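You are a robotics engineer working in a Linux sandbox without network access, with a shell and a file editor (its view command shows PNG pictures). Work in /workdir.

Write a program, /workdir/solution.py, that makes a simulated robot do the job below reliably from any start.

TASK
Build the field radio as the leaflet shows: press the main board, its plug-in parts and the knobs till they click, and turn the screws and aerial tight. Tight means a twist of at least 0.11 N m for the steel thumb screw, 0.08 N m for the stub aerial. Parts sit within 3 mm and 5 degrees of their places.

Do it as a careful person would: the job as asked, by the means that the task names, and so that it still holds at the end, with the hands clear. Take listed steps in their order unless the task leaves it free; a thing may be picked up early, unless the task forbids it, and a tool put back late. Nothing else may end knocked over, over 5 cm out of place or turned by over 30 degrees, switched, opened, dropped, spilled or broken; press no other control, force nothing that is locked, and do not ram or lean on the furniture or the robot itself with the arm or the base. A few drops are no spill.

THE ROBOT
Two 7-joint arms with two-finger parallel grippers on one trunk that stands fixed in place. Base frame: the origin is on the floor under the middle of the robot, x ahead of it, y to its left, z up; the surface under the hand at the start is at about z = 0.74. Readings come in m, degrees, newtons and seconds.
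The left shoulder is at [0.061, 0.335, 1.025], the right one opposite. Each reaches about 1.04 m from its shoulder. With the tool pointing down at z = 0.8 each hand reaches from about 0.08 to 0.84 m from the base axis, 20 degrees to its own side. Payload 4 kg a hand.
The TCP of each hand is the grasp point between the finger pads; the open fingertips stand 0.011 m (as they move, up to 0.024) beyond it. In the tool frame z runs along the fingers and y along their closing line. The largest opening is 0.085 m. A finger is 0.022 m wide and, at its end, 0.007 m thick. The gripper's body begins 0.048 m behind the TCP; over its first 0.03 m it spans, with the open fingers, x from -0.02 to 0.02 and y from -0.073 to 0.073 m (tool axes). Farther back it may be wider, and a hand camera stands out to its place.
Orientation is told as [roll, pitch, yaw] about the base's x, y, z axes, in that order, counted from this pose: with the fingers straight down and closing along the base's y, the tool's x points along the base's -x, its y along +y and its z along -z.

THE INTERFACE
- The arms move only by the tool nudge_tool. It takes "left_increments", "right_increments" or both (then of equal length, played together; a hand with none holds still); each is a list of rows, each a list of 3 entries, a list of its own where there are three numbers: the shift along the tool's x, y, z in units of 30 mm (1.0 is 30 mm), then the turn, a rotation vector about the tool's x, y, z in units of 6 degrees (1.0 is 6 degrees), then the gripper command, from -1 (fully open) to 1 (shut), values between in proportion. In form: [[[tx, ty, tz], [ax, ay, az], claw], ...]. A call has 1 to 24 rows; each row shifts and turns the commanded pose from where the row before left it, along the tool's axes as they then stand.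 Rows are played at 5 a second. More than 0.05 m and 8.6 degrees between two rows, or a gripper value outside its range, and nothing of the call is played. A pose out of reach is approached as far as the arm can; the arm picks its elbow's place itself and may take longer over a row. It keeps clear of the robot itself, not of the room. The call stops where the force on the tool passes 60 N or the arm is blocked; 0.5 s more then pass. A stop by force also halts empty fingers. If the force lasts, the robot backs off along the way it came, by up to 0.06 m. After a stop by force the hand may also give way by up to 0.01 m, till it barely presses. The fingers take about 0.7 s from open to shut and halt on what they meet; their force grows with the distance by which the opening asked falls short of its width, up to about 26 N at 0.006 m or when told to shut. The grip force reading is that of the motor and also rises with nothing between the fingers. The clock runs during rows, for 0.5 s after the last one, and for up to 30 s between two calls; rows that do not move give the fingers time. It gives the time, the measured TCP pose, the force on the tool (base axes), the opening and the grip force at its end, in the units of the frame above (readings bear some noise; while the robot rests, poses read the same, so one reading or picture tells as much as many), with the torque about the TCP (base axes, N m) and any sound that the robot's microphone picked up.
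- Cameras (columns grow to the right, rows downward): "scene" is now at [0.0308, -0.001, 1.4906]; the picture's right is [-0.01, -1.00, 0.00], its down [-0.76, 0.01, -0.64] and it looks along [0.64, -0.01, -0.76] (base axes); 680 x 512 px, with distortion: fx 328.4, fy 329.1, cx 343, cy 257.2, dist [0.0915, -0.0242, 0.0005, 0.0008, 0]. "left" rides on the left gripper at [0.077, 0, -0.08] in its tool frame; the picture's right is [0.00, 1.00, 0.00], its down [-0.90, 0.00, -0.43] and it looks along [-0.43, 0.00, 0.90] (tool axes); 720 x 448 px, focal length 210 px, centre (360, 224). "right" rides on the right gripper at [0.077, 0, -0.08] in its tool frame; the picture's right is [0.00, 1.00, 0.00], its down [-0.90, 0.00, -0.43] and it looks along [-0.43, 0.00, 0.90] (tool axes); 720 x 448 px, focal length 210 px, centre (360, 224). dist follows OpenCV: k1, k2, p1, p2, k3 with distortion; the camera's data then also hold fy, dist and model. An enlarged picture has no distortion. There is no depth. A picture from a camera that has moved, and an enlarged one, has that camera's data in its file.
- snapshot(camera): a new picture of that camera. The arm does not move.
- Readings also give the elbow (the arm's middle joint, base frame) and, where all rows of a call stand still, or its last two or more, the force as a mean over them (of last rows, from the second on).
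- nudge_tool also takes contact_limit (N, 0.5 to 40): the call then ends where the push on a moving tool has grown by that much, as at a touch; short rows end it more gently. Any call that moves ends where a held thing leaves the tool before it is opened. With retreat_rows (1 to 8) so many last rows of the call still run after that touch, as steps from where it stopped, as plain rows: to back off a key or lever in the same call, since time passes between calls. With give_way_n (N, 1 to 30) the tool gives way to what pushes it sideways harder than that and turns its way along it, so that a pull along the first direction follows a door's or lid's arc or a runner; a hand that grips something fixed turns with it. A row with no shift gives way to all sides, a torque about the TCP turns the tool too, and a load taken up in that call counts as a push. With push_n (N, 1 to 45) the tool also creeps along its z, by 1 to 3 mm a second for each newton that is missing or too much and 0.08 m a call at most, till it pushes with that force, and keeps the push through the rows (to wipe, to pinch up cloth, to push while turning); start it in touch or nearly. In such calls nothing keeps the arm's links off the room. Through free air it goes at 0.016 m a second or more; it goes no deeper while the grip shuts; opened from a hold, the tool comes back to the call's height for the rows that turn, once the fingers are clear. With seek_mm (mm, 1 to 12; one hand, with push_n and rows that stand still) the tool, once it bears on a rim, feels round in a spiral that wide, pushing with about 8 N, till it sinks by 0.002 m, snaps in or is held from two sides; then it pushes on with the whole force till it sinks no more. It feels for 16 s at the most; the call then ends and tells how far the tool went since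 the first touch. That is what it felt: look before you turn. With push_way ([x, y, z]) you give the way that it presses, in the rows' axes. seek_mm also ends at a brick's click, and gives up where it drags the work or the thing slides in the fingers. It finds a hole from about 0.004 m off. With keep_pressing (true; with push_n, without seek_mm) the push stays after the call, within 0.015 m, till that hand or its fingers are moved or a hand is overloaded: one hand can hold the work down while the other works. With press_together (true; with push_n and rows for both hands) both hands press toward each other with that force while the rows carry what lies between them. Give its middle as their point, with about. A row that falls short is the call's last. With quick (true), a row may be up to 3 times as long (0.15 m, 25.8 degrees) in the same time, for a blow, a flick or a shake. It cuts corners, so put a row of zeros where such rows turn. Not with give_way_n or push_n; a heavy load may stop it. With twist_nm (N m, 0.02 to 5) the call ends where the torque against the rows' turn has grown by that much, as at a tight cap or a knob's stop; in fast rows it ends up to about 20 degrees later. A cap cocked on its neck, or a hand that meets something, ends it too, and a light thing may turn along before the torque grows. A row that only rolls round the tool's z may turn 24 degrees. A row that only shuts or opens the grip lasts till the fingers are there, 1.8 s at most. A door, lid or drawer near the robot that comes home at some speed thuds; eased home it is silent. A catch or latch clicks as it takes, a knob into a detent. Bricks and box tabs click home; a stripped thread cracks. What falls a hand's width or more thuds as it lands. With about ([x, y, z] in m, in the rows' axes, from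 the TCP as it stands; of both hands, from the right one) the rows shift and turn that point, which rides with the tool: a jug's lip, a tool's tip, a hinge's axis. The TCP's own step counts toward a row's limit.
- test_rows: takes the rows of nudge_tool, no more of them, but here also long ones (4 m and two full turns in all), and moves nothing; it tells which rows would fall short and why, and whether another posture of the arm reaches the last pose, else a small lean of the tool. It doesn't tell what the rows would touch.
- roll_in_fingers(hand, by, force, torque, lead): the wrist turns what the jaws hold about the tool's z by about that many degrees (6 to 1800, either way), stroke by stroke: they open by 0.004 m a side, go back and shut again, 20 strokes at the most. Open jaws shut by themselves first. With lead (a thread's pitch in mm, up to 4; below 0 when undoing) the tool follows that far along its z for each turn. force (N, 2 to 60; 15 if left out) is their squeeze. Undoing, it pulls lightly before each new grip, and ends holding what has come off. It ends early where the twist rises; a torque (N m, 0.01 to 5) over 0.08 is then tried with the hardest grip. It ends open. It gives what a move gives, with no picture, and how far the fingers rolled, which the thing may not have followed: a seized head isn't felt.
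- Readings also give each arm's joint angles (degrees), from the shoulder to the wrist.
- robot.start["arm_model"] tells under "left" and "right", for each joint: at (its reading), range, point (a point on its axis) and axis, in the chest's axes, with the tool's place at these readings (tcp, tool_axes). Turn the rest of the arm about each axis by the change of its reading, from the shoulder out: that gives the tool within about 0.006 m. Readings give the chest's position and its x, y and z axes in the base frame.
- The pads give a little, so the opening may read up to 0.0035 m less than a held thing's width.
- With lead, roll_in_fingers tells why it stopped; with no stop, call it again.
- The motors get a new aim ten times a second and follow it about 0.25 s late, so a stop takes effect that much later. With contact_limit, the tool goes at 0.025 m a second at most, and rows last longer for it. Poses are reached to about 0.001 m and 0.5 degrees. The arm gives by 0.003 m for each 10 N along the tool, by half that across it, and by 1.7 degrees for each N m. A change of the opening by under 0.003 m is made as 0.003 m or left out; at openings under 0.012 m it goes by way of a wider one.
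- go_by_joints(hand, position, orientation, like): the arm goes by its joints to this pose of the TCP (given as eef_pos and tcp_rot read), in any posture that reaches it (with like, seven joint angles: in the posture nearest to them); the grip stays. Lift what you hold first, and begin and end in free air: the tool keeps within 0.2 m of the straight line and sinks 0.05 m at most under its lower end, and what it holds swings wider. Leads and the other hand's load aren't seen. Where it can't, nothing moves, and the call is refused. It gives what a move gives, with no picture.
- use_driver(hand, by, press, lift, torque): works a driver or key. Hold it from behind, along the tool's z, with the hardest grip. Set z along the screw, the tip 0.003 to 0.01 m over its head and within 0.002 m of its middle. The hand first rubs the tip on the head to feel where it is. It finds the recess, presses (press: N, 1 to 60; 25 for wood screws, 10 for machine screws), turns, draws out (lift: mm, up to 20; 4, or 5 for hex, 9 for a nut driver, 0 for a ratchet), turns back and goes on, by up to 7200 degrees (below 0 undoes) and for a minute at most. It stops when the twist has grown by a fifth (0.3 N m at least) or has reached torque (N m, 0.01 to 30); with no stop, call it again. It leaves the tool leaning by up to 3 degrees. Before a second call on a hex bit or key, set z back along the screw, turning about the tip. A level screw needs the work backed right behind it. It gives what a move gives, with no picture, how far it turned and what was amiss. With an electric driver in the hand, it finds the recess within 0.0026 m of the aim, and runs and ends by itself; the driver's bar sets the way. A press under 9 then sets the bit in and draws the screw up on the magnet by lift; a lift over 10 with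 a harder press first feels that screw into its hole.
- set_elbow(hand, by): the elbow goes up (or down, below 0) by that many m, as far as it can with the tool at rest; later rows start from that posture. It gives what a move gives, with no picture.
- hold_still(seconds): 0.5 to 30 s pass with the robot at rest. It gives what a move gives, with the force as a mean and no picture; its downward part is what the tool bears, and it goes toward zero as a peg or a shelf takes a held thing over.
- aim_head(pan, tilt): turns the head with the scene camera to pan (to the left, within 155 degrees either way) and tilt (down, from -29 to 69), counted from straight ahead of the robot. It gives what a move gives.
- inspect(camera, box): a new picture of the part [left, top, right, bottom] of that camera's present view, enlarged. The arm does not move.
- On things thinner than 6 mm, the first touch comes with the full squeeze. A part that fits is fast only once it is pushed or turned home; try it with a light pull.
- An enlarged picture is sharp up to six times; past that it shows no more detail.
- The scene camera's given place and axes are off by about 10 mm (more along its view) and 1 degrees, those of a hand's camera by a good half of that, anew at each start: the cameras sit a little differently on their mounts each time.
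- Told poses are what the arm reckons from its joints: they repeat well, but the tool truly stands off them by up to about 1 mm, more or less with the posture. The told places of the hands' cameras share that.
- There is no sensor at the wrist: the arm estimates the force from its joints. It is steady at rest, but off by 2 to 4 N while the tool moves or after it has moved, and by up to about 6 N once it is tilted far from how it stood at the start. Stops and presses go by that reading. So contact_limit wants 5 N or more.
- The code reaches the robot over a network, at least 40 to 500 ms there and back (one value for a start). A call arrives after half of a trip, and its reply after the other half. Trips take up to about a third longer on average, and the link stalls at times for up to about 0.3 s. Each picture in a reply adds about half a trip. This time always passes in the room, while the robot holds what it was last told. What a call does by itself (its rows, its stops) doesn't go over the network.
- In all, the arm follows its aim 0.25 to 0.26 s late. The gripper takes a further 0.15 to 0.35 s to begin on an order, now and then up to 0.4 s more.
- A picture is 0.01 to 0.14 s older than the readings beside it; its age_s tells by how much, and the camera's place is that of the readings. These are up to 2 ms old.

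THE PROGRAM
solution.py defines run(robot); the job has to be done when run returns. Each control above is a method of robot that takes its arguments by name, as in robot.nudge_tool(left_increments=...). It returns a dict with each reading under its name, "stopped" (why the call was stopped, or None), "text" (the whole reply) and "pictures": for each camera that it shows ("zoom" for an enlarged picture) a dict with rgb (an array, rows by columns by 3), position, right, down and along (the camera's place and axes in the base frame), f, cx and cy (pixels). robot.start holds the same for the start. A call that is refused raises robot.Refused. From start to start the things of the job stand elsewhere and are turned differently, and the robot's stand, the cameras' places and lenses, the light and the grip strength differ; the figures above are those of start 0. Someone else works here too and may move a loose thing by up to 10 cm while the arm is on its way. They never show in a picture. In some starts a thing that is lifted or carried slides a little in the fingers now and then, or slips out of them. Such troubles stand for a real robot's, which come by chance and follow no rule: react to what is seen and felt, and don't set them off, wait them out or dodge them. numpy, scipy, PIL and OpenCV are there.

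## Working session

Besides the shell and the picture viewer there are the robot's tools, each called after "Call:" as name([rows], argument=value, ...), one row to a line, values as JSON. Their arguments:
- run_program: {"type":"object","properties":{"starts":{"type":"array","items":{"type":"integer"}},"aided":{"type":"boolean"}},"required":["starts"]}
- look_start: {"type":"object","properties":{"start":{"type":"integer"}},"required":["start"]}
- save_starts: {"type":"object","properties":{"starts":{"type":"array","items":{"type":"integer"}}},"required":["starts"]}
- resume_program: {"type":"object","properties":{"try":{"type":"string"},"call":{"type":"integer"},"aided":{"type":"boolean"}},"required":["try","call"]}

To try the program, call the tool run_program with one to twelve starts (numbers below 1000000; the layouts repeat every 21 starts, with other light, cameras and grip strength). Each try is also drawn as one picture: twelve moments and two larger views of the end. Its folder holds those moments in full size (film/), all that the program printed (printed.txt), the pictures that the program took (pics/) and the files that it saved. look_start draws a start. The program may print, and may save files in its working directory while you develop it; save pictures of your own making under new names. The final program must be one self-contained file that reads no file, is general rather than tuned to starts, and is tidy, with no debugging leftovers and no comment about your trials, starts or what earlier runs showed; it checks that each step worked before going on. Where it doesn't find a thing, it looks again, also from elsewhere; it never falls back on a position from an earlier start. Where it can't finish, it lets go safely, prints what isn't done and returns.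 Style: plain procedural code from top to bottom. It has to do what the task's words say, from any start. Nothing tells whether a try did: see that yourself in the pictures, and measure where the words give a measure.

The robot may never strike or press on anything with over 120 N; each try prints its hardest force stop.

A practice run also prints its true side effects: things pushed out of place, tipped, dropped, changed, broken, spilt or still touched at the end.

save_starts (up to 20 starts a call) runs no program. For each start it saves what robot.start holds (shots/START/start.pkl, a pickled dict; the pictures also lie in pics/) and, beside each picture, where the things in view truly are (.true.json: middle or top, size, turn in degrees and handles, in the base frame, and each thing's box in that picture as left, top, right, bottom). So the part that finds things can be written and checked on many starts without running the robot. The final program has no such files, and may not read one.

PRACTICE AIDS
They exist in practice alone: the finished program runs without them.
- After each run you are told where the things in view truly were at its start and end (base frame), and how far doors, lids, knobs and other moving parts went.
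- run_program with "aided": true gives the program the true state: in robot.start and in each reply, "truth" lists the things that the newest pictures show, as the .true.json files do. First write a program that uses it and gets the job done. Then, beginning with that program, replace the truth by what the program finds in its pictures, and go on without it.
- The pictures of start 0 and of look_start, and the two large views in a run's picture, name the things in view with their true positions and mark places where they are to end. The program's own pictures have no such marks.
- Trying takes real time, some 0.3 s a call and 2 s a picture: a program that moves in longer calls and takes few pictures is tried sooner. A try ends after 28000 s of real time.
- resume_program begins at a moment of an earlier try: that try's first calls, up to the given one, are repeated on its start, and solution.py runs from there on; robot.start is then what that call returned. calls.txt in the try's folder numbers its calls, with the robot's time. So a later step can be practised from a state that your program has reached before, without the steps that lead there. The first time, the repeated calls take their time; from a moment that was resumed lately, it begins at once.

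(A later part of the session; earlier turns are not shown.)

```bash
cd /workdir && cat src/f_scene.py
```

```text
# ---------------------------------------------------------------- finding the things

HOLDERS = [f'{kind} holder' for kind in ('tuner', 'processor', 'display', 'crystal', 'buzzer')]
COUNTS = {'screw': 4, 'knob': 3}
UPRIGHT = ['case', 'lid', 'board', 'bar'] + HOLDERS

# Things are sought group by group, the most striking first; each shows itself by these materials, over this width.
GROUPS = [{'lid': (['olive'], 150)}, {'board': (['green'], 90)}, {'bar': (['black'], 120)},
          {'battery': (['orange', 'corners'], 45), 'display': (['screen', 'purple'], 35), 'processor': (['blue'], 35), 'tuner': (['red'], 30)},
          dict.fromkeys(HOLDERS, (['black', 'corners'], 22)), dict.fromkeys(['knob', 'buzzer', 'aerial'], (['black', 'corners'], 22)),
          {'shield': (['metal', 'corners'], 40), 'screw': (['metal', 'corners'], 22), 'crystal': (['metal', 'corners'], 22)}]
SIGNS = {'case': (['olive'], 150), **{kind: signs for group in GROUPS for kind, signs in group.items()}}

# What each thing scores in clear view.
CLEAR = {'case': 700, 'lid': 600, 'board': 330, 'bar': 350, 'battery': 200, 'display': 190, 'processor': 190, 'tuner': 130, 'knob': 130,
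         'buzzer': 95, 'aerial': 150, 'shield': 180, 'screw': 125, 'crystal': 75, **dict.fromkeys(HOLDERS, 180)}


def halved(plan):
    return plan[::2, ::2]


def doubled(plan):
    return cv2.resize(plan, PLAN_SIZE[::-1], interpolation=cv2.INTER_NEAREST)


def find_mat(views):
    """Roughly where the mat lies, or None."""
    blue = np.uint8(plan_view(views, 'mat', TABLE + 12) > 0.3)
    blue = cv2.morphologyEx(cv2.morphologyEx(blue, cv2.MORPH_OPEN, np.ones((3, 3))), cv2.MORPH_CLOSE, np.ones((25, 25)))
    outlines = cv2.findContours(blue, cv2.RETR_EXTERNAL, cv2.CHAIN_APPROX_SIMPLE)[0]
    if not outlines:
        return None
    corners = PLAN_CORNER + 2 * cv2.boxPoints(cv2.minAreaRect(max(outlines, key=cv2.contourArea)))[:, ::-1]
    short, long = sorted(np.diff(corners[:3], axis=0), key=np.linalg.norm)
    if np.abs(np.linalg.norm([long, short], axis=1) - MODELS['mat']['size'][:2]).max() > 50:
        return None
    return shift(*corners.mean(0), TABLE + 12) @ spin(np.degrees(np.arctan2(long[1], long[0])) % 180 - 180)


def lay_ground(job, views, mat):
    """The table with the mat on it; wherever else the table isn't seen behind the mat's front edge, something tall is assumed."""
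    ground = np.full(PLAN_SIZE, mat[2, 3] - 12, np.float32)
    cells, heights = imprint(MODELS['mat'], mat)
    ground[cells] = heights
    wood = cv2.morphologyEx(np.uint8(cv2.blur(plan_view(views, 'wood', TABLE), (3, 3)) > 0.02), cv2.MORPH_OPEN, np.ones((4, 4)))
    table = cv2.morphologyEx(wood | halved(padded(ground, 12) > mat[2, 3] - 6), cv2.MORPH_CLOSE, np.ones((3, 31)))
    table |= cv2.erode(cv2.dilate(table, np.ones((33, 33))), np.ones((65, 65)))
    job['bench'] = doubled(table) > 0
    job['bare mat'] = doubled(cv2.medianBlur(np.uint8(plan_view(views, 'mat', mat[2, 3]) > 0.2), 5)) > 0
    ground[~job['bench'] & (np.arange(PLAN_SIZE[0])[:, None] > cells[0].min() + 50)] += 300
    job['ground'], job['mat'] = ground, mat
    update_relief(job)


def spots_for(job, views, kind, count, on_radio=False):
    """Places on the bench, or on the radio, that look as if this kind of thing might lie there."""
    materials, width = SIGNS[kind]
    level = job['mat'][2, 3] + (20 if kind in ('case', 'lid', 'board') else 8)
    area = job['bench'] & (padded(relief_of(job) - job['ground'], 1) < 1)
    if on_radio:
        radio = relief_of(job, *loose(job))
        area = padded(radio - job['ground'], 15) > 1
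        level = np.median(radio[area]) + 8
    plan = np.mean([plan_view(views, name, level, 0) for name in materials], 0) * halved(area)
    return [np.r_[PLAN_CORNER + 2 * cell, level] for cell in peaks(plan, width / 2, count, 0.08)]


def fit_at(job, views, kind, spot):
    """The way a thing of this kind would best lie near a spot, with its score."""
    m, seen = MODELS[kind], views_of(views, spot, 4 if kind in ('lid', 'board', 'bar') else 2)
    if len(seen) < min(2, len(views)):
        return None, -np.inf
    poses = attitudes(m, kind in UPRIGHT)
    floors = relief_of(job, *loose(job))[cells_of(spot + grid(span(20, 5), span(20, 5), [0]))]
    floors = np.r_[floors[floors < TABLE + 100], [TABLE] * bool(floors.max() >= TABLE + 100)]
    if m['size'][0] > 100:
        poses = shift(*spot[:2], min(floors.max(), job['mat'][2, 3]) + 10 * (kind in ('lid', 'board'))) @ poses
        return home_in(seen, m, best_of(seen, m, poses, grid(span(40, 5), span(40, 5), [0]), 4, 1, 0)[0], 14)
    around = span(max(9, 0.36 * m['size'].max()), 3)
    levels = 6 * np.unique(np.round(np.r_[floors - floors.min(), 6] / 6))
    if kind in UPRIGHT:
        rough = best_of(seen, m, shift(*spot[:2], job['mat'][2, 3]) @ poses, grid(around, around, [0]), 1.5, 8, 2.5)
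        return polish(seen, m, rough, (3, 3, 1, 1, 1, 8))
    rough = best_of(seen, m, shift(*spot[:2], floors.min()) @ poses, grid(around, around, levels), 1.5, 8, 2.5)
    poses = (rough[:, None] @ about(turn(grid(*[span(9, 9)] * 3)), m['middle'])).reshape(-1, 4, 4)
    return polish(seen, m, best_of(seen, m, poses, grid(*[span(3, 1.5)] * 3), 0.8, 5, 1.5), (3, 3, 3, 10, 10, 10))


def perches(job, kind):
    """The poses in which screws stand in the bar."""
    bars = [thing for thing in standing(job) if thing['kind'] == 'bar' and kind == 'screw']
    return [bar['pose'] @ shift(x, 0, 3) for bar in bars for x in BAR_HOLES]


def unlikely(job, kind, T):
    """Whether a thing at this pose would share its room with another one, or was looked for there in vain."""
    m = MODELS[kind]
    points, middle = apply(T, m['faces'][:, 0]), apply(T, m['middle'])
    for thing in standing(job):
        other, local = thing['model'], apply(inverse(thing['pose']), points)
        if np.linalg.norm(middle_of(thing) - middle) < np.linalg.norm(other['size'] + m['size']) / 2:
            large = other['size'].max() > 100
            if np.mean(inside(other, local, 0.3) if large else depth_in(planes_of(ConvexHull(other['corners'])), local) > -0.5) > 0.2:
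                return True
    return any(kind == other and np.linalg.norm(middle - place) < 10 for other, place in job['mistaken'])


def lost(job, kind):
    held = [load[0] for load in job['held'].values() if load]
    return [thing for thing in named(job, kind) if thing['pose'] is None and not any(thing is other for other in held)]


def missing(job, kind):
    return COUNTS.get(kind, 1) - len(named(job, kind)) + len(lost(job, kind))


def note(job, kind, T):
    if not lost(job, kind):
        job['things'].append(new_thing(kind, None))
    thing = lost(job, kind)[0]
    put(thing, T)
    return thing


def locate(job, views, on_radio=False):
    """Finds in the views those things whose places aren't known."""
    for view in views:
        mask_fingers(view)
        for thing in standing(job, *fitted(job) * on_radio):
            blank(view, thing['model']['solids'], thing['pose'])
    fits = {}
    for least, spare in ((0.6, 4), (0.3, 8)):
        for group in GROUPS:
            kinds = [kind for kind in group if missing(job, kind) and not (on_radio and kind not in SEATS)]
            found = []
            for kind in kinds:
                alike = sum(missing(job, other) for other in kinds if SIGNS[other] == SIGNS[kind])
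                for spot in spots_for(job, views, kind, alike + alike // 2 + spare * (1 + on_radio), on_radio):
                    if (kind, *spot) not in fits:
                        fits[kind, *spot] = fit_at(job, views, kind, spot)
                    found.append((*fits[kind, *spot], kind))
            for T, score, kind in sorted(found, key=lambda item: -item[1] / CLEAR[item[2]]):
                if score > least * CLEAR[kind] and missing(job, kind) and not unlikely(job, kind, T):
                    note(job, kind, T)
                    log('located', kind, round(score), apply(T, MODELS[kind]['middle']).round(), round(float(angle_between(T[:3, 2], Z)))) #dev
                    for view in views:
                        blank(view, MODELS[kind]['solids'], T)
            job['dbg'] = job.get('dbg', []) + found #dev
    update_relief(job)


# ---------------------------------------------------------------- calibrating the hand cameras on the case

MOUNT_SPREAD = np.array([4, 4, 7, 0.5, 0.5, 0.5])
ARM_SPREAD = np.array([0.3, 0.3, 0.3, 0.05, 0.05, 0.05])
CASE_POINTS = box(200, 100, 3, 36)
PAD_POINTS = box(22, 85, -20, 8)


def remounted(view, error):
    return {**view, 'pose': view['tool'] @ MOUNT @ error}


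def sighting(view, T, points):
    """Where a view shows these points of a fitted model, and how finely."""
    return project(view, apply(T, points)), scale_at(view, T[:3, 3])


def mount_from(views, sightings, case, fingers=None):
    """The camera's mounting error and the case's pose that agree best with the sightings of the case and the pads."""
    def misfit(x):
        error, T, slips = step_of(x[:6]), case @ step_of(x[6:12]), x[12:].reshape(-1, 6)
        parts = [x[:6] / MOUNT_SPREAD, [(T[2, 3] - TABLE - 12) / 3], T[:2, 2] / 0.002, np.ravel(slips / ARM_SPREAD)]
        for view, slip, (uv, scale) in zip(views, slips, sightings):
            truly = remounted({**view, 'tool': view['tool'] @ step_of(slip)}, error)
            parts.append(np.ravel(project(truly, apply(T, CASE_POINTS)) - uv) / scale / 0.25)
        if fingers:
            view, (uv, scale) = fingers
            parts.append(np.ravel(project(remounted(view, error), apply(view['tool'], PAD_POINTS)) - uv) / scale / 0.2)
        return np.concatenate(parts)

    x = least_squares(misfit, np.zeros(12 + 6 * len(views)), loss='soft_l1').x
    return step_of(x[:6]), case @ step_of(x[6:12])


def fit_pads(view):
    view = {**view, 'mask': np.zeros_like(view['mask'])}
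    pads, tool = model(pad_solids(view['opening'])), view['tool']
    ray = unit(tool[:3, 3] - view['pose'][:3, 3])
    poses = (pose(np.outer(span(4.5, 0.75), ray))[:, None] @ tool @ spin(span(1.5, 0.5))).reshape(-1, 4, 4)
    rough = best_of([view], pads, poses, grid(span(4, 0.5), span(4, 0.5), [0]) @ view['pose'][:3, :3].T, 0.4, 5, 0.8)
    return view, sighting(view, best_fit([view], pads, [tool, *rough], (1, 1, 1, 0.5, 0.5, 0.5), (0.6, 0.4, 0.4)), PAD_POINTS)


def calibrate(views, fingers, case):
    """The mounting error of a hand's camera and the pose of the case, from views of the case and one of the open pads."""
    m, spread = MODELS['case'], (2, 2, 3, 1, 1, 1)
    fits = [settle([view], m, home_in([view], m, case, 28)[0], spread) for view in views]
    sightings = [sighting(view, T, CASE_POINTS) for view, T in zip(views, fits)]
    error, case = mount_from(views, sightings, case)
    for _ in range(2):
        pads = fit_pads(remounted(fingers, error))
        moved = [remounted(view, error) for view in views]
        fits = [best_fit([new], m, [case, new['pose'] @ inverse(old['pose']) @ T], spread) for old, new, T in zip(views, moved, fits)]
        views = moved
        error, case = mount_from(views, [sighting(view, T, CASE_POINTS) for view, T in zip(views, fits)], case, pads)
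    log('calibrated', [round(support([remounted(view, error)], m, case, 0.4), 2) for view in views], [round(support([view], m, T, 0.4), 2) for view, T in zip(views, fits)]) #dev
    return error, case


# ---------------------------------------------------------------- the survey

def wide_picture(job, hand, shot=None):
    shot = shot or call(job, 'snapshot', camera=hand)['pictures'][hand]
    return view_of(job, hand, shot, np.r_[camera_pose(shot)[:2, 3], TABLE])


def aim(job, hand, eye, tilt, yaw=180):
    """Puts the camera at the eye, with the fingers turned by a yaw and pointing ahead by some tilt."""
    axes = turn((0, -tilt, 0)) @ spin(yaw) @ DOWN
    take_turn(job, hand)
    set_claw(job, hand, 85)
    travel(job, hand, pose(eye - apply(axes, MOUNT[:3, 3])) @ axes)


def find_case(job):
    """Maps the bench and finds the case on it, roughly."""
    views = [wide_picture(job, hand, job['now'].get('pictures', {}).get(hand)) for hand in HANDS]
    for side in (100, 300, 0, None):
        mat = find_mat(views)
        if mat is not None:
            lay_ground(job, views, mat)
            fits = [fit_at(job, [view], 'case', spot) for view in views for spot in spots_for(job, [view], 'case', 3)]
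            T, score = max(fits, key=lambda fit: fit[1], default=(None, 0))
            keep('find_case', views, fits=fits) #dev
            if score > 0.4 * CLEAR['case']:
                return views, T
        if side is None:
            raise Trouble('the case is not to be seen')
        views = []
        for hand in HANDS:
            aim(job, hand, (520, SIDE[hand] * side, 1150), 35)
            views.append(wide_picture(job, hand))


def calibrate_on(job, hand, case):
    """Learns how a hand's camera is mounted by viewing the case from three sides; gives the case's pose."""
    middle, points = case[:3, 3], apply(case, box(230, 130, 0, 40))
    eyes = [(middle + apply(spin(way), (away, 0, 215)), away / 100) for way in range(0, 360, 45) for away in (90, 160, 240)]
    before = look(job, hand, eyes, points, 100)
    aim(job, hand, middle + (-90, 50 * SIDE[hand], 260), 20)
    front, fingers = picture(job, hand, points), picture(job, hand, apply(tool_of(job, hand), box(30, 110, -35, 20)))
    views = [view for view in (front, before, look(job, hand, eyes, points, -100)) if view]
    case = max((home_in([front], MODELS['case'], case @ spin(way), 28) for way in (0, 180)), key=lambda fit: fit[1])[0]
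    job['lens'][hand]['error'], case = calibrate(views, fingers, case)
    keep('calibrate', views + [fingers], case=case, error=job['lens'][hand]['error']) #dev
    return case


def strips(job, hand, middle=0.0, width=1000.0):
    """Close views, from two sides, of that part of a band across the bench which lies on the hand's side."""
    x, y, z = job['mat'][:3, 3]
    views = []
    for ahead, tilt, stagger, order in ((-150, 0, 0.5, 1), (65, 15, 0, -1)):
        lanes = y + 185 * (np.arange(-3, 4) + (stagger + 0.3 * job['searches']) % 1)
        lanes = lanes[(np.abs(lanes - y - middle) < width / 2) & ((lanes > 0) == (hand == 'left'))]
        for lane in sorted(lanes, key=lambda lane: order * abs(lane)):
            aim(job, hand, (x + ahead, lane + 40 * SIDE[hand], z + 285), tilt, -90 * SIDE[hand])
            views += [picture(job, hand, (x, lane, z) + box(250, 205, 0, 0, half)) for half in (-105, 115)]
    return views


def survey(job):
    job['things'].clear()
    wide, rough = find_case(job)
    case = note(job, 'case', rough)
    job['ground'] = np.maximum(job['ground'], TABLE + 90)
    update_relief(job)
    views = []
    for hand in HANDS:
        put(case, calibrate_on(job, hand, case['pose']))
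        wide = [remounted(view, job['lens'][view['hand']]['error']) for view in wide] + [wide_picture(job, hand)]
        views += strips(job, hand)
    level = case['pose'][2, 3]
    mat = home_in(wide[-2:], MODELS['mat'], pose((*job['mat'][:2, 3], level), job['mat'][:3, :3]), 14)[0]
    lay_ground(job, wide + views, shift(*mat[:2, 3], level) @ spin(rotvec_of(mat)[2]))
    case['seat'], job['radio'] = pose(), case['model']
    locate(job, views)
    keep('survey', wide + views, mat=job['mat'], case=case['pose']) #dev


def search(job, kind):
    """Looks for a missing thing: round where it was last seen, then all over the bench."""
    last = [thing['last seen'] for thing in lost(job, kind) if thing['last seen'] is not None]
    case = named(job, 'case')[0]['pose'][:3, 3]
    for point in last[:1] + [None]:
        job['searches'] += 1
        band = (0, 1150) if point is None else (point[1] - job['mat'][1, 3], 400)
        views = [view for hand in HANDS for view in strips(job, hand, *band)]
        keep('search', views, kind=kind, state=state_of(job)) #dev
        count = missing(job, kind)
        locate(job, views)
        if missing(job, kind) == count and (point is None or abs(point[1] - case[1]) < 200):
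            locate(job, views, on_radio=True)
        if missing(job, kind) < count:
            return
    job['mistaken'].clear()
    raise Trouble(f'the {kind} is not to be seen')
```

```bash
cd /workdir && cat src/g_plan.py; cat devhooks.py dev.py e5.py build.py
```

```text
# ---------------------------------------------------------------- planning how to take a thing to its place

# Where each thing may be pinched: the middle, the closing line, the width, and how poor a hold that is.
PINCHES = {
    'board': [((5, 0, 6), Y, 17.7, 0)],
    'lid': [((-5, 10, 30), Y, 12.2, 0)],
    'display': [((0, 0, 13), Y, 22, 0), ((0, 0, 13), X, 34, 0), ((0, 0, 7.8), Y, 28, 1.5), ((0, 0, 7.8), X, 38, 1.5)],
    'processor': [((0, -12, 13), X, 18, 0.3), ((0, 0, 7.8), Y, 40, 1), ((0, 0, 7.8), X, 24, 1)],
    'tuner': [((0, 0, 12.5), Y, 18, 0), ((0, 0, 12.5), X, 14.7, 0), ((0, 0, 7.8), Y, 30, 1.5), ((0, 0, 7.8), X, 21, 1.5)],
    'crystal': [((0, 0, 11.5), Y, 21, 0), ((0, 0, 11.5), X, 13, 0), ((0, 0, 8), Z, 16, 2)],
    'buzzer': [((0, 0, 12.3), apply(spin(way), Y), 15, 0) for way in (0, 30, 60)] + [((0, 0, 9), Y, 15, 0.7)],
    'battery': [((0, 0, 12), Y, 48, 0), ((0, 0, 12), X, 26, 0), ((0, 0, 9), Z, 18, 0.5)],
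    'shield': [((0, 0, 13), Y, 40, 0), ((0, 0, 13), X, 30, 0)],
    'screw': [((0, 0, 20), Y, 20, 0)],
    'knob': [((0, 0, 8), Y, 22.3, 0)],
    'aerial': [((0, 0, 37), Y, 14, 0)]}
STEEPEST = {'screw': 12, 'aerial': 12, 'lid': 12, 'board': 22, 'buzzer': 25}
TORQUES = {'screw': 0.16, 'aerial': 0.12}
TIGHT, ROOMY = 7, 14
REGRIP = 4.0


def grips_by(m, pinches):
    """Tool poses in a thing's frame that pinch it cleanly, with their widths and costs."""
    points = np.vstack([m['edges'][:, 0], m['corners']])
    pitches = np.r_[np.arange(0, 360, 10), 175, 185]
    across, depth = grid((-5, -2.5, 0, 2.5, 5), (2, 3.5, 5, 8)).T
    grips, widths, costs = [], [], []
    for middle, line, width, cost in pinches:
        tip = fingertip(width)
        frames = (pose(middle) @ swing(Y, line) @ turn(np.outer(pitches, Y)))[:, None] @ spin([0, 180])
        for frame in frames.reshape(-1, 4, 4):
            tools = frame @ pose(np.c_[across, 0 * depth, depth - tip])
            x, y, z = np.moveaxis(apply(inverse(tools), points), -1, 0)
            clean = ~np.any((np.abs(x) < 12) & (z < tip + 0.8) & (np.abs(y) > width / 2 + 0.4) | (z < -45), 1)
            grips.extend(tools[clean])
            widths.extend([width] * clean.sum())
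            costs.extend((cost + 0.4 * (across / 5) ** 2 + 5 / depth ** 2)[clean])
    return np.array(grips), np.array(widths), np.array(costs)


@functools.cache
def grips_of(kind):
    return grips_by(MODELS[kind], PINCHES[kind])


def twins_of(m, T):
    return T @ spin(np.arange(m['fold']) * 360 / m['fold'])


def ways_to_rest(kind):
    """The directions of a thing's frame that point up when it lies at rest."""
    if kind in UPRIGHT:
        return Z[None]
    if kind in ('screw', 'aerial', 'knob', 'buzzer'):
        return np.array([X, -X, Z, -Z][:{'screw': 2, 'aerial': 3}.get(kind, 4)])
    m = MODELS[kind]
    planes = planes_of(ConvexHull(m['corners']))
    steady = np.ones(len(planes), bool)
    for weight in m['faces'][:, 0].mean(0) + np.r_[np.eye(3), -np.eye(3)] * 1.5:
        feet = weight - (planes @ np.r_[weight, 1])[:, None] * planes[:, :3]
        steady &= depth_in(planes, feet) > -0.01
    return -planes[steady | (kind == 'crystal') & (np.abs(planes[:, :2]).max(1) > 0.999), :3]


def free_spots(job, thing):
    """Places along the mat with room for a thing and the fingers round it."""
    level, relief = job['mat'][2, 3], relief_of(job, thing)
    radius = np.linalg.norm(thing['model']['size'][:2]) / 2
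    room = cv2.distanceTransform(np.uint8(relief < level + 1), cv2.DIST_L2, 5)
    bare = cv2.distanceTransform(np.uint8((relief > level - 1) & job['bare mat']), cv2.DIST_L2, 5) > radius + 10
    merit = np.where(bare, room.clip(max=radius + 60), 0) - 0.1 * np.abs(np.arange(PLAN_SIZE[0]) + PLAN_CORNER[0] - 600)[:, None]
    spots = []
    for first in range(0, PLAN_SIZE[1], 125):
        band = merit[:, first:first + 125]
        cell = np.add(np.unravel_index(band.argmax(), band.shape), (0, first))
        if bare[tuple(cell)] and room[tuple(cell)] > radius + 12:
            spots.append(np.r_[PLAN_CORNER + cell, level])
    return np.reshape(spots, (-1, 3))


def laid_out(job, thing, ups):
    """The poses of a thing on the free spots, with one of these directions of its frame pointing up."""
    m = thing['model']
    lying = (spin(np.arange(0, 360, 30))[:, None] @ swing(ups, Z) @ pose(-m['middle'])).reshape(-1, 4, 4)
    lying = pose(-np.outer(apply(lying, m['corners'])[..., 2].min(1), Z)) @ lying
    return (pose(free_spots(job, thing))[:, None] @ lying).reshape(-1, 4, 4)


def resting_places(job, thing):
    """Poses on the mat, or for screws in the bar, where a thing can be put down for a new grip."""
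    m, relief = thing['model'], relief_of(job, thing)
    places = [laid_out(job, thing, ways_to_rest(thing['kind']))]
    for bar in [other for other in standing(job) if other['kind'] == 'bar' and thing['kind'] == 'screw']:
        holes = [bar['pose'] @ shift(x, 0, 3) for x in BAR_HOLES]
        places += [twins_of(m, T) for T in holes if relief[cells_of(apply(T, rod(22, 0, 0)))].max() < T[2, 3] + 10]
    return np.concatenate(places)


def leaned(hand, tools):
    """Tool poses tipped about their fingertips toward the shoulder, as far as the arm's length demands."""
    for _ in range(3):
        arm = arm_of(hand, shift(z=25) @ tools)
        angle = np.degrees((np.linalg.norm(arm, axis=-1) - REACH + 2).clip(0) / WRIST)
        tools = about(turn(unit(np.cross(tools[..., :3, 2], arm)) * angle[..., None]), apply(tools, 20 * Z)) @ tools
    return tools


def askew(kind, grips, leeway):
    """How ill these grips serve to press or turn a thing home."""
    tilt = angle_between(grips[:, :3, 2], -Z)
    cost = np.where(tilt < STEEPEST.get(kind, 60) + leeway, (tilt / 32) ** 2, np.inf)
    if kind in TORQUES:
        x, _, z = apply(inverse(grips), PINCHES[kind][0][0]).T
        cost += 0.4 * tilt + 0.5 * x ** 2 + 0.2 * np.abs(z - 19)
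    return cost


def strain(job, hand, tools):
    """How awkward these tool poses are for an arm; infinite where it can't take them."""
    lean = lean_of(tools)
    cost = (lean / 32) ** 2 + (roll_of(hand, tools) / 150) ** 4 + 0.3 * ~in_reach(hand, tools, 15)
    cost[(lean > 61) | ~in_reach(hand, tools) | ~in_reach(hand, shift(z=25) @ tools)] = np.inf
    for T in job['beyond'][hand]:
        alike = np.sum(tools[:, :3, :3] * T[:3, :3], (1, 2)) > 2.85
        cost[alike & (np.linalg.norm(tools[:, :3, 3] - T[:3, 3], axis=1) < 120)] = np.inf
    return cost


def picking(job, hand, tools):
    """Tool poses for a pick, leaned at need, and their costs."""
    tipped = leaned(hand, tools)
    angle = angle_between(tipped[:, :3, 2], tools[:, :3, 2])
    return tipped, strain(job, hand, tipped) + np.where(angle < 20, 0.4 * angle, np.inf)


def room_round(job, thing):
    """The relief without a thing, padded by several margins, and the thing's own."""
    relief = relief_of(job, thing)
    room = {by: padded(relief, by) for by in range(4)}
    room['own'] = np.zeros_like(relief)
    if thing['pose'] is not None:
        np.maximum.at(room['own'], *thing['imprint'])
    return room


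def crowding(room, tools, widths, descending):
    """0 where the fingers have room to spare at these poses, more the less they have, infinite where they don't fit."""
    def clear(i, *checks):
        for relief, part, spare, margin in checks:
            i = i.copy()
            for width in np.unique(widths[i]):
                j = i & (widths == width)
                i[j] = clearance(room[relief], apply(tools[j], gripper_points(width + spare)[part])) > margin
        return i

    fits = clear(np.ones(len(tools), bool), (0, 0, 0, 0.3), (0, 0, TIGHT, 0.3), (1, 1, TIGHT, 0))
    safe = clear(fits, (1, 0, 0, 0.8), (1, 0, TIGHT, 0.8), (3, 1, TIGHT, 1.5))
    roomy = clear(safe, (2, 0, ROOMY, 1.3), (3, 1, ROOMY, 3), *[('own', 0, ROOMY, 0.5)] * int(descending))
    fits = roomy | clear(fits & ~roomy, *[('own', 0, TIGHT, 0.5)] * int(descending))
    return np.select([roomy, safe & fits, fits], [0, 1, 5], np.inf)


def cheapest_route(table, costs, starts, seats):
    """The (station, hand, grip) entries along the cheapest way from a start to a seat, and its cost."""
    onward = np.where(seats, 0, np.inf).astype(np.float32)
    rests = ~(starts | seats)
    for _ in range(4 if rests.any() else 1):
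        finish = (table[~starts] + onward[~starts, None, None]).min(0) + costs
        onward[rests] = REGRIP + (table[rests] + finish).min((1, 2), initial=np.inf)
    total = table[starts] + finish
    station, hand, grip = np.unravel_index(total.argmin(), total.shape)
    route = [(station, hand, grip)]
    while np.isfinite(total.min()) and len(route) < 10:
        station = (table[:, hand, grip] + onward).argmin()
        route.append((station, hand, grip))
        if seats[station]:
            break
        hand, grip = np.unravel_index((table[station] + finish).argmin(), finish.shape)
        route.append((station, hand, grip))
    return route, total.min()


def plan_by(job, thing, room, rests, seats, hand):
    """The best first move of a way from where a thing is to one of the seats, resting on the way at need."""
    kind = thing['kind']
    grips, widths, costs = grips_of(kind)
    holding = thing['pose'] is None
    if holding:
        count = len(grips) * (len(rests) > 0)
        grips = np.concatenate([inverse(job['held'][hand][1])[None], grips[:count]])
        widths, costs = np.r_[round(opening_of(job, hand)), widths[:count]], np.r_[0, costs[:count]]
    first = pose()[None] if holding else twins_of(thing['model'], thing['pose'])
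    stations = np.concatenate([first, rests, seats])
    order = np.arange(len(stations))
    is_start, is_seat = order < len(first), order >= len(first) + len(rests)
    seating = askew(kind, grips, 8 * (holding & (np.arange(len(grips)) == 0)))
    table = np.full((len(stations), 2, len(grips)), np.inf, np.float32)
    s, g = np.nonzero((stations[:, 2, :3] @ grips[:, :3, 2].T < -0.48) & (~is_seat[:, None] | np.isfinite(seating)))
    picks = is_start[s]
    detour = gap(stations, tool_of(job, hand) if holding else first[0])[0] + gap(stations, seats[0])[0]
    for h, name in enumerate(HANDS):
        tools = stations[s] @ grips[g]
        cost = strain(job, name, tools) + np.where(is_seat[s], seating[g], detour[s] / 1500)
        tipped, cost[picks] = picking(job, name, tools[picks])
        if hand:
            cost[picks] += gap(tipped, tool_of(job, name))[1].clip(max=90) / 90 if name == hand else 2
        table[s, h, g] = cost
    checked = np.zeros(table.shape, bool)
    if holding:
        table[is_seat, :, 0] *= 0.5
        table[:, :, 0][:, 1 - HANDS.index(hand)] = table[0] = np.inf
        table[0, HANDS.index(hand), 0] = 0
        checked[0] = True
    while True:
        route, cost = cheapest_route(table, costs, is_start, is_seat)
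        if not np.isfinite(cost):
            return {'cost': np.inf}
        if all(checked[entry] for entry in route):
            break
        for s, h, g in route:
            if not checked[s, h, g]:
                alike = np.sum(grips[:, :3, :3] * grips[g, :3, :3], (1, 2)) > 2.85
                g = np.flatnonzero(alike & ~checked[s, h] & np.isfinite(table[s, h]))
                tools = leaned(HANDS[h], stations[s] @ grips[g]) if is_start[s] else stations[s] @ grips[g]
                table[s, h, g] += crowding(room, tools, widths[g], is_start[s])
                checked[s, h, g] = True
    (start, h, g), (end, _, _) = route[:2]
    tool = leaned(HANDS[h], stations[start] @ grips[g])
    log('route', kind, round(float(cost), 1), [(HANDS[h], stations[s, :3, 3].round().tolist(), round(float(lean_of(stations[s] @ grips[g])))) for s, h, g in route]) #dev
    return {'cost': cost, 'hand': HANDS[h], 'tool': tool, 'grip': grips[g], 'width': widths[g],
            'start': stations[start], 'goal': stations[end], 'seated': is_seat[end], 'rough': False}


def plan_roughly(job, thing, room, hand):
    """A level pinch across the whole of a hemmed-in thing, which serves only to move it to a free spot."""
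    corners, T, pinches = thing['model']['corners'], thing['pose'], []
    for line in apply(inverse(pose(axes=T[:3, :3])) @ spin(np.arange(0, 180, 12)), Y):
        along = corners @ line
        near, far = corners[along < along.min() + 1].mean(0), corners[along > along.max() - 1].mean(0)
        pinches.append(((near + far) / 2, line, round(np.ptp(along)), (angle_between(far - near, line) / 10) ** 2))
    grips, widths, costs = grips_by(thing['model'], [pinch for pinch in pinches if pinch[2] < 70])
    places, plans = laid_out(job, thing, T[2:3, :3]), [{'cost': np.inf}]
    for name in HANDS * (len(places) > 0):
        tools, cost = picking(job, name, T @ grips)
        cost += costs + 2 * (name != hand)
        i = np.argsort(cost)[:min(3000, np.isfinite(cost).sum())]
        cost[i] += crowding(room, tools[i], widths[i], True)
        for g in i[np.argsort(cost[i])[:1]]:
            onward = strain(job, name, places @ grips[g]) + crowding(room, places @ grips[g], np.full(len(places), widths[g]), False)
            plans.append({'cost': cost[g] + onward.min(), 'hand': name, 'tool': tools[g], 'grip': grips[g], 'width': widths[g],
                          'start': T, 'goal': places[onward.argmin()], 'seated': False, 'rough': True})
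    log('route', thing['kind'], 'ROUGH', [(round(p['cost'], 1), p.get('width')) for p in plans], [(plan['hand'], plan['goal'][:3, 3].round().tolist(), round(float(lean_of(plan['tool'])))) for plan in plans[1:]]) #dev
    return min(plans, key=lambda plan: plan['cost'])


def plan_for(job, thing, seats, hand=None):
    """How to go on with a thing that lies loose or is held by the hand."""
    room = room_round(job, thing)
    plan = plan_by(job, thing, room, np.zeros((0, 4, 4)), seats, hand)
    if plan['cost'] > REGRIP + 4:
        plan = plan_by(job, thing, room, resting_places(job, thing), seats, hand)
    if not np.isfinite(plan['cost']) and thing['pose'] is not None:
        plan = plan_roughly(job, thing, room, hand)
    if not np.isfinite(plan['cost']):
        job['beyond'] = {name: [] for name in HANDS}
        raise Trouble(f"there is no way to bring the {thing['kind']} to its place")
    plan['spare'] = TIGHT if crowding(room, plan['tool'][None], plan['width'][None], True)[0] else ROOMY
    return plan


# DEV HOOKS
import pickle, os, time, zlib, traceback
np.set_printoptions(precision=2, suppress=True, linewidth=250)
DEV = {'calls': 0, 'n': 0, 'time': 0, 'truth': [], 'cpu': time.process_time(), 'wall': time.time()}
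START = int(os.getcwd().split('start')[-1].split('_')[0]) if 'start' in os.getcwd() else -1
def log(*a):
    with open('log.txt', 'a') as f: print(f"[{DEV['calls']} {DEV['time']:.0f}s w{time.time() - DEV['wall']:.0f}]", *a, file=f)
def six_of(D, at):
    return np.r_[apply(D, at) - at, rotvec_of(D)].round(1)
def keep(tag, views, **data):
    DEV['n'] += 1
    os.makedirs('k', exist_ok=True)
    vs = [{**{a: b for a, b in v.items() if a not in ('image', 'rgb', 'colours', 'around', 'mask', 'load', 'screens')}, 'png': cv2.imencode('.jpg', v['rgb'], [cv2.IMWRITE_JPEG_QUALITY, 98, cv2.IMWRITE_JPEG_SAMPLING_FACTOR, cv2.IMWRITE_JPEG_SAMPLING_FACTOR_444])[1],
           'mask': cv2.imencode('.png', v['mask'])[1], 'load': v['load'] and (v['load'][0]['kind'], v['load'][1])} for v in views]
    pickle.dump(dict(views=vs, truth=DEV['truth'], **data), open(f"k/{DEV['calls']:04d}_{tag}_{data.get('kind', '')}.pkl", 'wb'))
def trace(job, name, arguments, reply):
    DEV['calls'] += 1
    DEV['time'] = reply.get('time', DEV['time'])
    if reply.get('pictures') and 'truth' in reply: DEV['truth'] = reply['truth']
    options = {k: v for k, v in arguments.items() if not k.endswith('increments') and k != 'push_way'}
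    with open('texts.txt', 'a') as f: print(DEV['calls'], name, options, reply['text'], file=f)
    if name in ('inspect', 'snapshot'): return
    if name == 'test_rows':
        if 'every row' not in reply['text']: log('test_rows', reply['text'][:300].replace('\n', ' '))
        return
    extra = [l for l in reply['text'].split('\n') if not re.match(r'(time|left_|right_|chest|head pan|truth|left joints|right joints)', l)]
    if (options and list(options) != ['contact_limit']) or (reply['stopped'] and 'as much as was asked' not in reply['text']) or 'heard' in reply['text']:
        hand = arguments.get('hand') or ('left' if 'left_increments' in arguments else 'right')
        log(' ', name, options, hand, (1000 * np.array(reply[hand + '_eef_pos'])).round(1), 'F', np.array(reply[hand + '_contact_force']), 'w', round(1000 * reply[hand + '_gripper_width'], 1), '|', ' '.join(extra)[:400])
def versus(kind, T):
    m = MODELS[kind]; c = apply(T, m['middle'] - (0, 0, 2 * (kind == 'lid')))
    ts = [t for t in DEV['truth'] if kind in t['name'] and 'centre' in t]
    if not ts: return ''
    t = min(ts, key=lambda t: np.linalg.norm(1000 * np.array(t['centre']) - c))
    yaw = np.degrees(np.arctan2(T[1, 0], T[0, 0])); period = 360 / m['fold']
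    dyaw = '' if m['fold'] == ROUND or t.get('tilt', 0) > 45 else f" yaw {(yaw - t['yaw'] + period / 2) % period - period / 2:.0f}"
    return f"<err {(c - 1000 * np.array(t['centre'])).round(1)}{dyaw} tilt {angle_between(T[:3, 2], Z):.0f}/{t.get('tilt')}>"
def state_of(job):
    things = [{k: v for k, v in t.items() if k not in ('model', 'imprint')} for t in job['things']]
    held = {h: v and ([t is v[0] for t in job['things']].index(True), v[1]) for h, v in job['held'].items()}
    big = ('ground', 'bench', 'bare mat')
    state = {k: v for k, v in job.items() if k not in ('robot', 'things', 'padded relief', 'held', 'dbg', 'radio', 'at work') + big}
    state['now'] = {k: v for k, v in job['now'].items() if k not in ('pictures', 'text')}
    return state, things, held, DEV['calls'], zlib.compress(pickle.dumps({k: job[k] for k in big}), 1)
def checkpoint(job, tag=''):
    os.makedirs('ck', exist_ok=True)
    pickle.dump(state_of(job), open(f"ck/{DEV['calls']:04d}.pkl", 'wb'))
    log('==', tag, 'cpu', round(time.process_time() - DEV['cpu']))
def revive(state):
    job, things, held, DEV['calls'], blob = state
    job.update(pickle.loads(zlib.decompress(blob)))
    job.update(things=[{**new_thing(t['kind'], t['pose']), **t} for t in things])
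    job['held'] = {h: v and (job['things'][v[0]], v[1]) for h, v in held.items()}
    job['at work'] = None
    update_radio(job)
    return job
def restore(robot, path):
    job = revive(pickle.load(open(path, 'rb')))
    job['robot'] = robot
    return job
import glob,pickle,numpy as np,cv2
np.set_printoptions(precision=2,suppress=True,linewidth=170)
def keep(*a,**k): pass
def log(*a): print(*a)
for _f in sorted(glob.glob('/workdir/src/[a-h]_*.py')): exec(compile(open(_f).read(),_f,'exec'))
from mont import mont
def mkview(p,D=np.eye(4)):
    A=np.stack([p['right'],p['down'],p['along']],1);u,_,vt=np.linalg.svd(A)
    told=pose(np.array(p['position'])*1000,u@vt)
    return dict(told=told,pose=told@D,f=p['f'],centre=np.array([p['cx'],p['cy']])+OFF,rgb=p['rgb'],image=cv2.GaussianBlur(p['rgb'].astype(np.float32),(0,0),0.8),hand=p.get('hand'))
OFF=-0.5
def overlay(view,items,k=1,crop=None):
    im=cv2.resize(view['rgb'],None,fx=k,fy=k,interpolation=cv2.INTER_CUBIC)
    allp=[]
    for n,(m,T) in enumerate(items):
        i=visible_edges(m,apply(inverse(T),view['pose'][:3,3]))
        uv=(project(view,apply(T,m['edges'][i,0]))+0.5)*k-0.5; allp.append(uv)
        for u,v in uv:
            if abs(u)<1e4 and abs(v)<1e4: cv2.circle(im,(int(round(u*4)),int(round(v*4))),3,[(255,0,255),(0,255,0),(255,255,0),(0,255,255)][n%4],-1,cv2.LINE_AA,2)
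    if crop:
        c=(allp[0].min(0)+allp[0].max(0))/2
        im=cv2.getRectSubPix(im,(crop,crop),(float(np.clip(round(c[0]),0,im.shape[1]-1))+0.5*(crop%2==0),float(np.clip(round(c[1]),0,im.shape[0]-1))+0.5*(crop%2==0)))
    return im
def dims(obs,m,reaches=(0.8,0.5),label=None):
    """obs: list of (view,T,others). prints per-solid corrections"""
    for k,s in enumerate(m['solids']):
        for part in ('hull','hollow'):
            if s[part] is None: continue
            pts=s[part].points;lo,hi=pts.min(0),pts.max(0);c=(lo+hi)/2;sz=np.maximum(hi-lo,1e-3)
            own=(m['edge_owner']==k)
            n_out=len(edge_samples(s['hull'],m['spacing']));idx=np.flatnonzero(own)
            idx=idx[:n_out] if part=='hull' else idx[n_out:]
            x=np.zeros(7)
            def deform(x):
                mm=dict(m);e=m['edges'].copy();q=(e[idx,0]-c)/sz
                e[idx,0]+=np.c_[x[0]+q[:,0]*(x[2]+x[6]*q[:,1]),x[1]+q[:,1]*x[3],x[4]*(0.5-q[:,2])+x[5]*(0.5+q[:,2])]
                mm['edges']=e;return mm
            ms=[match_edges(v,m,T,reaches[0],o) for v,T,o in obs]
            def err(x):
                mm=deform(x);return np.concatenate([edge_errors(v,mm,T,a)[np.isin(a['index'],idx)] for (v,T,o),a in zip(obs,ms) if a])
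            w0=np.concatenate([a['weight'][np.isin(a['index'],idx)] for a in ms if a])
            if len(w0)<5: continue
            e=err(x);J=np.stack([(err(d*0.01)-e)/0.01 for d in np.eye(7)],1)
            for wd in (0.8,0.5,0.3,0.2,0.15,0.15):
                w=w0/(1+((e+J@x)/wd)**2)**2
                H=J.T@(J*w[:,None])+np.eye(7)*0.05
                x=-np.linalg.solve(H,J.T@(w*e))
            sd=0.15*np.sqrt(np.diag(np.linalg.inv(H)))
            val=[c[0]+x[0],c[1]+x[1],sz[0]+x[2],sz[1]+x[3],lo[2]+x[4],hi[2]+x[5],x[6]]
            print(f"{k:2d} {s['material']:7s}{part:7s} n={w.sum():5.0f} "+' '.join(f"{n}={v:7.2f}{'?' if d>0.15 else ' '}({dv:+.2f})" for n,v,dv,d in zip(('x','y','w','d','z0','z1','tap'),val,x,sd)))
def calib(views,objs,reaches=(6,4,3,2,1.4,1,0.7,0.5),D0=None,spreadobj=(10,10,10,3,3,3)):
    """views: list of (view,objindex); objs: list of [m,T]; one camera"""
    D0=np.eye(4) if D0 is None else D0
    def scene(x):
        D=D0@step_of(x[:6]);Ts=[T@step_of(x[6+6*i:12+6*i]) for i,(m,T) in enumerate(objs)]
        return [(dict(v,pose=v['told']@D),objs[i][0],Ts[i],()) for v,i in views]
    x=adjust(scene,np.array([5,5,5,1,1,1]+list(spreadobj)*len(objs),float),reaches)
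    return D0@step_of(x[:6]),[T@step_of(x[6+6*i:12+6*i]) for i,(m,T) in enumerate(objs)]
def six(T): return np.r_[T[:3,3],rotvec_of(T)]
def tri(obs,T=np.eye(4)):
    A=np.zeros((3,3));b=np.zeros(3)
    for v,uv in obs:
        d=unit(v['pose'][:3,:3]@np.r_[(np.array(uv)-v['centre'])/v['f'],1]);P=np.eye(3)-np.outer(d,d);A+=P;b+=P@v['pose'][:3,3]
    p=np.linalg.solve(A,b);return apply(inverse(T),p),np.array([np.linalg.norm(project(v,p)-uv) for v,uv in obs]).max()
def onplane(v,uv,z,T=np.eye(4)):
    C=inverse(T)@v['pose'];d=C[:3,:3]@np.r_[(np.array(uv)-v['centre'])/v['f'],1];return C[:3,3]+d*(z-C[2,3])/d[2]
def load(run):
    d=pickle.load(open(f'/workdir/runs/{run}/survey.pkl','rb'))
    for v in d['views']:
        v['rgb']=cv2.imdecode(v.pop('png'),1);v['image']=cv2.GaussianBlur(v['rgb'].astype(np.float32),(0,0),0.8)
    return d
def prep(d):
    cast={h:mat_tint(np.vstack([v['rgb'] for v in d['views'] if v['hand']==h and v['tag']=='start'])) for h in('left','right')}
    for v in d['views']:
        ray=v['pose'][:3,:3]@np.r_[(np.array(v['rgb'].shape[1::-1])/2-v['centre'])/v['f'],1]
        v['scale']=v['f']/((760-v['pose'][2,3])/ray[2]) if v['tag']!='pads' else v['f']/110
        v['cast']=cast[v['hand']];v['around']=surroundings(v['rgb'],v['scale']);remask(v)
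    return d
def remask(v):
    v['mask']=np.zeros(v['rgb'].shape[:2],np.uint8);blank(v,pad_solids(v['opening'])+finger_solids(v['opening']),v['tool'],v['f']/50)
import os
RUNS=['010_start0']+sorted([os.path.basename(os.path.dirname(f)) for f in glob.glob('/workdir/runs/011_*/survey.pkl')],key=lambda r:int(r[9:]))+['010_start2','010_start11']
NAMES={'battery':'battery','lid':'lid','board':'main board','tuner':'tuner','processor':'processor','display':'display','crystal':'crystal','buzzer':'buzzer','shield':'shield','screw':'screw','knob':'knob','aerial':'aerial'}
def loadcal(r):
    d=load(r);cal=pickle.load(open('/workdir/cal.pkl','rb'))[r]
    for v in d['views']: v['pose']=v['told']@cal[v['hand']][0]
    prep(d)
    d['case']={h:cal[h][1] for h in cal}
    d['things']=[(k,np.array(t['centre'])*1000,t) for t in d['truth'] for k,n in NAMES.items() if n in t['name']]
    return d
def crop(v,m,T,size=60,px=200,draw=True):
    c=project(v,apply(T,m['middle']));k=px/(size*v['f']/np.linalg.norm(apply(T,m['middle'])-v['pose'][:3,3]))
    M=np.array([[k,0,px/2-k*c[0]],[0,k,px/2-k*c[1]]]);im=cv2.warpAffine(v['rgb'],M,(px,px),flags=cv2.INTER_CUBIC)
    if draw:
        i=visible_edges(m,apply(inverse(T),v['pose'][:3,3]))
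        for u in (project(v,apply(T,m['edges'][i,0]))-c)*k+px/2: cv2.circle(im,(int(round(u[0]*4)),int(round(u[1]*4))),2,(255,0,255),-1,cv2.LINE_AA,2)
    return im
def loadk(path):
    d=pickle.load(open(path,'rb'));DEV['truth']=d['truth'] if isinstance(d['truth'],list) else list(d['truth'].values())
    for v in d['views']:
        v['rgb']=cv2.imdecode(v.pop('png'),1);v['mask']=cv2.imdecode(v['mask'],0)
        v['image']=cv2.GaussianBlur(v['rgb'].astype(np.float32),(0,0),0.8);v['around']=surroundings(v['rgb'],v['scale'])
        if v.get('load'): v['load']=({'kind':v['load'][0],'model':MODELS[v['load'][0]]},v['load'][1])
    return d
def six_of(D, at):
    return np.r_[apply(D, at) - at, rotvec_of(D)].round(1)
def save(name,ims,cols=2):
    h=max(i.shape[0] for i in ims);w=max(i.shape[1] for i in ims);rows=-(-len(ims)//cols)
    out=np.zeros((h*rows,w*cols,3),np.uint8)
    for n,i in enumerate(ims): out[n//cols*h:n//cols*h+i.shape[0],n%cols*w:n%cols*w+i.shape[1]]=i
    cv2.imwrite(f'/workdir/v/{name}.png',out[...,::-1])
def label(im,text,y=14):
    im=np.ascontiguousarray(im);cv2.putText(im,text,(3,y),0,0.42,(0,0,0),3);cv2.putText(im,text,(3,y),0,0.42,(255,255,0),1);return im
def shade(v,im):
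    im=im.copy();im[v['mask']>0]=im[v['mask']>0]*0.6+np.array([60,0,0]);return im
DEV={'truth':[]}
_h=open('/workdir/devhooks.py').read()
import zlib
for _n in ('versus','state_of','revive'): exec(re.search(r'^def '+_n+r'\(.*?(?=^def )',_h,re.S|re.M).group(0))
def checkpoint(*a): pass
def restore(path): return revive(pickle.load(open(path,'rb')))
def relief_image(job):
    r=relief_of(job);im=cv2.applyColorMap(np.uint8((r-735).clip(0,63)*4),cv2.COLORMAP_TURBO)[...,::-1]
    return im[100:800,100:1650][::-1,::-1]
def reframe(views):
    """old saved views -> new convention; needs all views of a run"""
    for h in HANDS:
        vs=[v for v in views if v['hand']==h and 'told' in v]
        if not vs: continue
        off=np.median([(v['told']@inverse(MOUNT))[:3,3]-v['tool'][:3,3] for v in vs],0)
        for v in vs:
            v['tool']=pose(-off)@v.pop('told')@inverse(MOUNT);v['pose']=v['tool']@MOUNT
    return views
def dev_build(job, order, patience=3):
    for kind in order:
        troubles = steps = 0
        while kind in work_left(job) and troubles < patience and steps < 14 * len(SEATS[kind]):
            steps += 1
            checkpoint(job, kind)
            try:
                if attempt(advance, job, kind): continue
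            except Exception:
                log('CRASH', traceback.format_exc()[-900:]); troubles += 1
            troubles += 1
            if job['at work']: job['at work']['troubles'] += 1
            try: attempt(free_hands, job)
            except Exception: log('CRASH', traceback.format_exc()[-900:]); return
            if any(job['held'].values()): return
        if kind in ('board', 'lid') and kind in work_left(job): return
INNER = ['board', 'processor', 'tuner', 'display', 'crystal', 'buzzer', 'battery', 'shield']
OUTER = ['lid', 'screw', 'knob', 'aerial']
def run(robot):
    job = new_job(robot)
    survey(job)
    log([(t['kind'], middle_of(t).round().tolist()) for t in job['things']], [six_of(job['lens'][h]['error'], np.zeros(3)) for h in HANDS])
    dev_build(job, {5: INNER, 13: INNER, 9: OUTER, 1: ['lid', 'aerial', 'knob', 'screw']}.get(START, INNER + OUTER))
    finish(job)
import glob,sys,re
src=''.join(open(f).read() for f in sorted(glob.glob('/workdir/src/[a-z]_*.py')))
if len(sys.argv)>1 and sys.argv[1]=='final':
    src=''.join(l for l in src.splitlines(True) if not l.rstrip().endswith('#dev'))
else:
    src+=open('/workdir/devhooks.py').read()+''.join('\n\n'+open(f).read() for f in sys.argv[1:])
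open('/workdir/solution.py','w').write(src)
compile(src,'solution.py','exec')
```

```bash
cd /workdir && cat t52.py ed.py t51.py lg.sh; ls runs; ls runs/014_start5/k | head -80
```

```text
from dev import *
import sys,time
for f in sorted(glob.glob(f'runs/{sys.argv[1]}/k/*_close_{sys.argv[2] if len(sys.argv)>2 else ""}*')):
    n=int(os.path.basename(f)[:4]); run=f.split('/')[1]
    ck=max(c for c in glob.glob(f'runs/{run}/ck/*') if int(os.path.basename(c)[:4])<=n)
    job=restore(ck); d=loadk(f); kind=d['kind']
    thing=min((t for t in standing(job) if t['kind']==kind),key=lambda t:gap(t['pose'],d['before'])[0]); put(thing,d['before'])
    t0=time.time(); T,merit=fit_lying(job,d['views'],thing)
    print(run[4:],n,kind,round(merit,2),'OLD',versus(kind,d['T'])[5:-1],'NEW',versus(kind,T)[5:-1],[(a.split('tilt ')[-1][:-1],b,c) for a,b,c in DEV['fits']] if len(sys.argv)>3 else '', [round(float(pads_shown(d['views'],MODELS[kind],T@spin(w))),1) for w in (0,180)] if kind in('tuner','display') else '',round(time.time()-t0))
class F:
    def __init__(s,name): s.p='/workdir/src/'+name+'.py'; s.t=open(s.p).read()
    def __enter__(s): return s
    def __exit__(s,*e):
        if e[0] is None: open(s.p,'w').write(s.t)
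    def rep(s,a,b):
        assert s.t.count(a)==1,(s.t.count(a),a)
        s.t=s.t.replace(a,b)
    def cut(s,a,b,new):
        """replace from the start of a up to the start of b (None: the end)"""
        assert s.t.count(a)==1,(s.t.count(a),a)
        i=s.t.index(a);j=len(s.t) if b is None else s.t.index(b,i+1)
        s.t=s.t[:i]+new+s.t[j:]
    def fn(s,name,new):
        """replace a whole top-level function"""
        import re
        m=re.search(r'^def '+name+r'\(.*?(?=\n\n\n|\Z)',s.t,re.S|re.M);assert m,name
        tail='\n' if m.end()==len(s.t) else ''
        s.t=s.t[:m.start()]+new.strip('\n')+tail+s.t[m.end():] if new else s.t[:m.start()]+s.t[m.end():].lstrip('\n')
from dev import *
import sys
ims=[]
for a in sys.argv[1:]:
    run,n=a.split(':')
    f=glob.glob(f'runs/014_start{run}/k/{int(n):04d}_*')[0]; d=loadk(f)
    for v in d['views']:
        m=MODELS.get(d['kind'])
        c=project(v,apply(d['T'],m['middle'])).astype(int); x=np.clip(c[0]-190,0,340); y=np.clip(c[1]-150,0,148)
        ims.append(label(v['rgb'][y:y+300,x:x+380],os.path.basename(f)))
        ims.append(overlay(v,[(m,d['T']),(m,d['before'])])[y:y+300,x:x+380])
save('a',ims,4)
#!/bin/bash
# lg.sh run [from] [to] [pattern]
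grep -v '^  File\|^    \|^Traceback\|^$' /workdir/runs/$1/log.txt | sed -E "s/(left|right) joints allow a turn about the tool's z of: \[[^]]*\]//g; s/: the force on the tool changed by as much as was asked; the commanded pose now lies on the row's line, as far along as the tool got//; s/nudge_tool //; s/([0-9]\.[0-9]{2})[0-9]+/\1/g; s/\.0,/,/g; s/\.0\]/]/g; s/'//g; s/  +/ /g" | awk -v a=${2:-0} -v b=${3:-99999} '{n=substr($1,2)+0; if(substr($1,1,1)!="[") n=last; last=n; if(n>=a&&n<=b) print}' | grep -E "${4:-.}" | cut -c1-${W:-260}
002_start1
003_start0
004_start0
005_start0
005_start1
005_start2
005_start3
005_start4
005_start5
006_start0
006_start11
006_start18
006_start2
007_start18
007_start2
008_start0
008_start1
008_start2
008_start3
009_start0
009_start11
010_start0
010_start11
010_start2
010_start4
011_start1
011_start10
011_start12
011_start13
011_start14
011_start3
011_start4
011_start5
011_start6
011_start7
011_start8
011_start9
012_start13
012_start4
012_start5
012_start9
013_start13
013_start4
013_start5
013_start9
014_start1
014_start13
014_start5
014_start9
0000_find_case_.pkl
0012_calibrate_.pkl
0053_calibrate_.pkl
0070_survey_.pkl
0078_close_board.pkl
0083_held_board.pkl
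0086_held_board.pkl
0087_followed_radio.pkl
0089_held_board.pkl
0090_followed_radio.pkl
0095_followed_radio.pkl
0100_close_processor.pkl
0105_held_processor.pkl
0108_held_processor.pkl
0115_close_processor.pkl
0120_held_processor.pkl
0123_held_processor.pkl
0124_followed_radio.pkl
0126_held_processor.pkl
0127_followed_radio.pkl
0136_followed_radio.pkl
0144_close_tuner.pkl
0147_plug_tuner.pkl
0152_close_tuner.pkl
0157_held_tuner.pkl
0160_held_tuner.pkl
0168_close_tuner.pkl
0173_held_tuner.pkl
0176_held_tuner.pkl
0177_followed_radio.pkl
0179_held_tuner.pkl
0180_followed_radio.pkl
0187_held_tuner.pkl
0188_followed_radio.pkl
0190_held_tuner.pkl
0191_followed_radio.pkl
0200_followed_radio.pkl
0210_close_display.pkl
0213_plug_display.pkl
0218_close_display.pkl
0223_held_display.pkl
0226_held_display.pkl
0227_followed_radio.pkl
0229_held_display.pkl
0230_followed_radio.pkl
0236_held_display.pkl
0246_close_display.pkl
0251_held_display.pkl
0254_held_display.pkl
0255_followed_radio.pkl
0257_held_display.pkl
0258_followed_radio.pkl
0267_followed_radio.pkl
0275_close_crystal.pkl
0280_held_crystal.pkl
0283_held_crystal.pkl
0291_close_crystal.pkl
0296_held_crystal.pkl
0299_held_crystal.pkl
0300_followed_radio.pkl
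0302_held_crystal.pkl
0303_followed_radio.pkl
0308_followed_radio.pkl
0313_close_buzzer.pkl
0316_plug_buzzer.pkl
0323_close_buzzer.pkl
0328_held_buzzer.pkl
0331_held_buzzer.pkl
0341_close_buzzer.pkl
0346_held_buzzer.pkl
0349_held_buzzer.pkl
0350_followed_radio.pkl
0352_held_buzzer.pkl
0353_followed_radio.pkl
0358_followed_radio.pkl
0363_close_battery.pkl
0368_held_battery.pkl
0371_held_battery.pkl
0372_followed_radio.pkl
0374_held_battery.pkl
```

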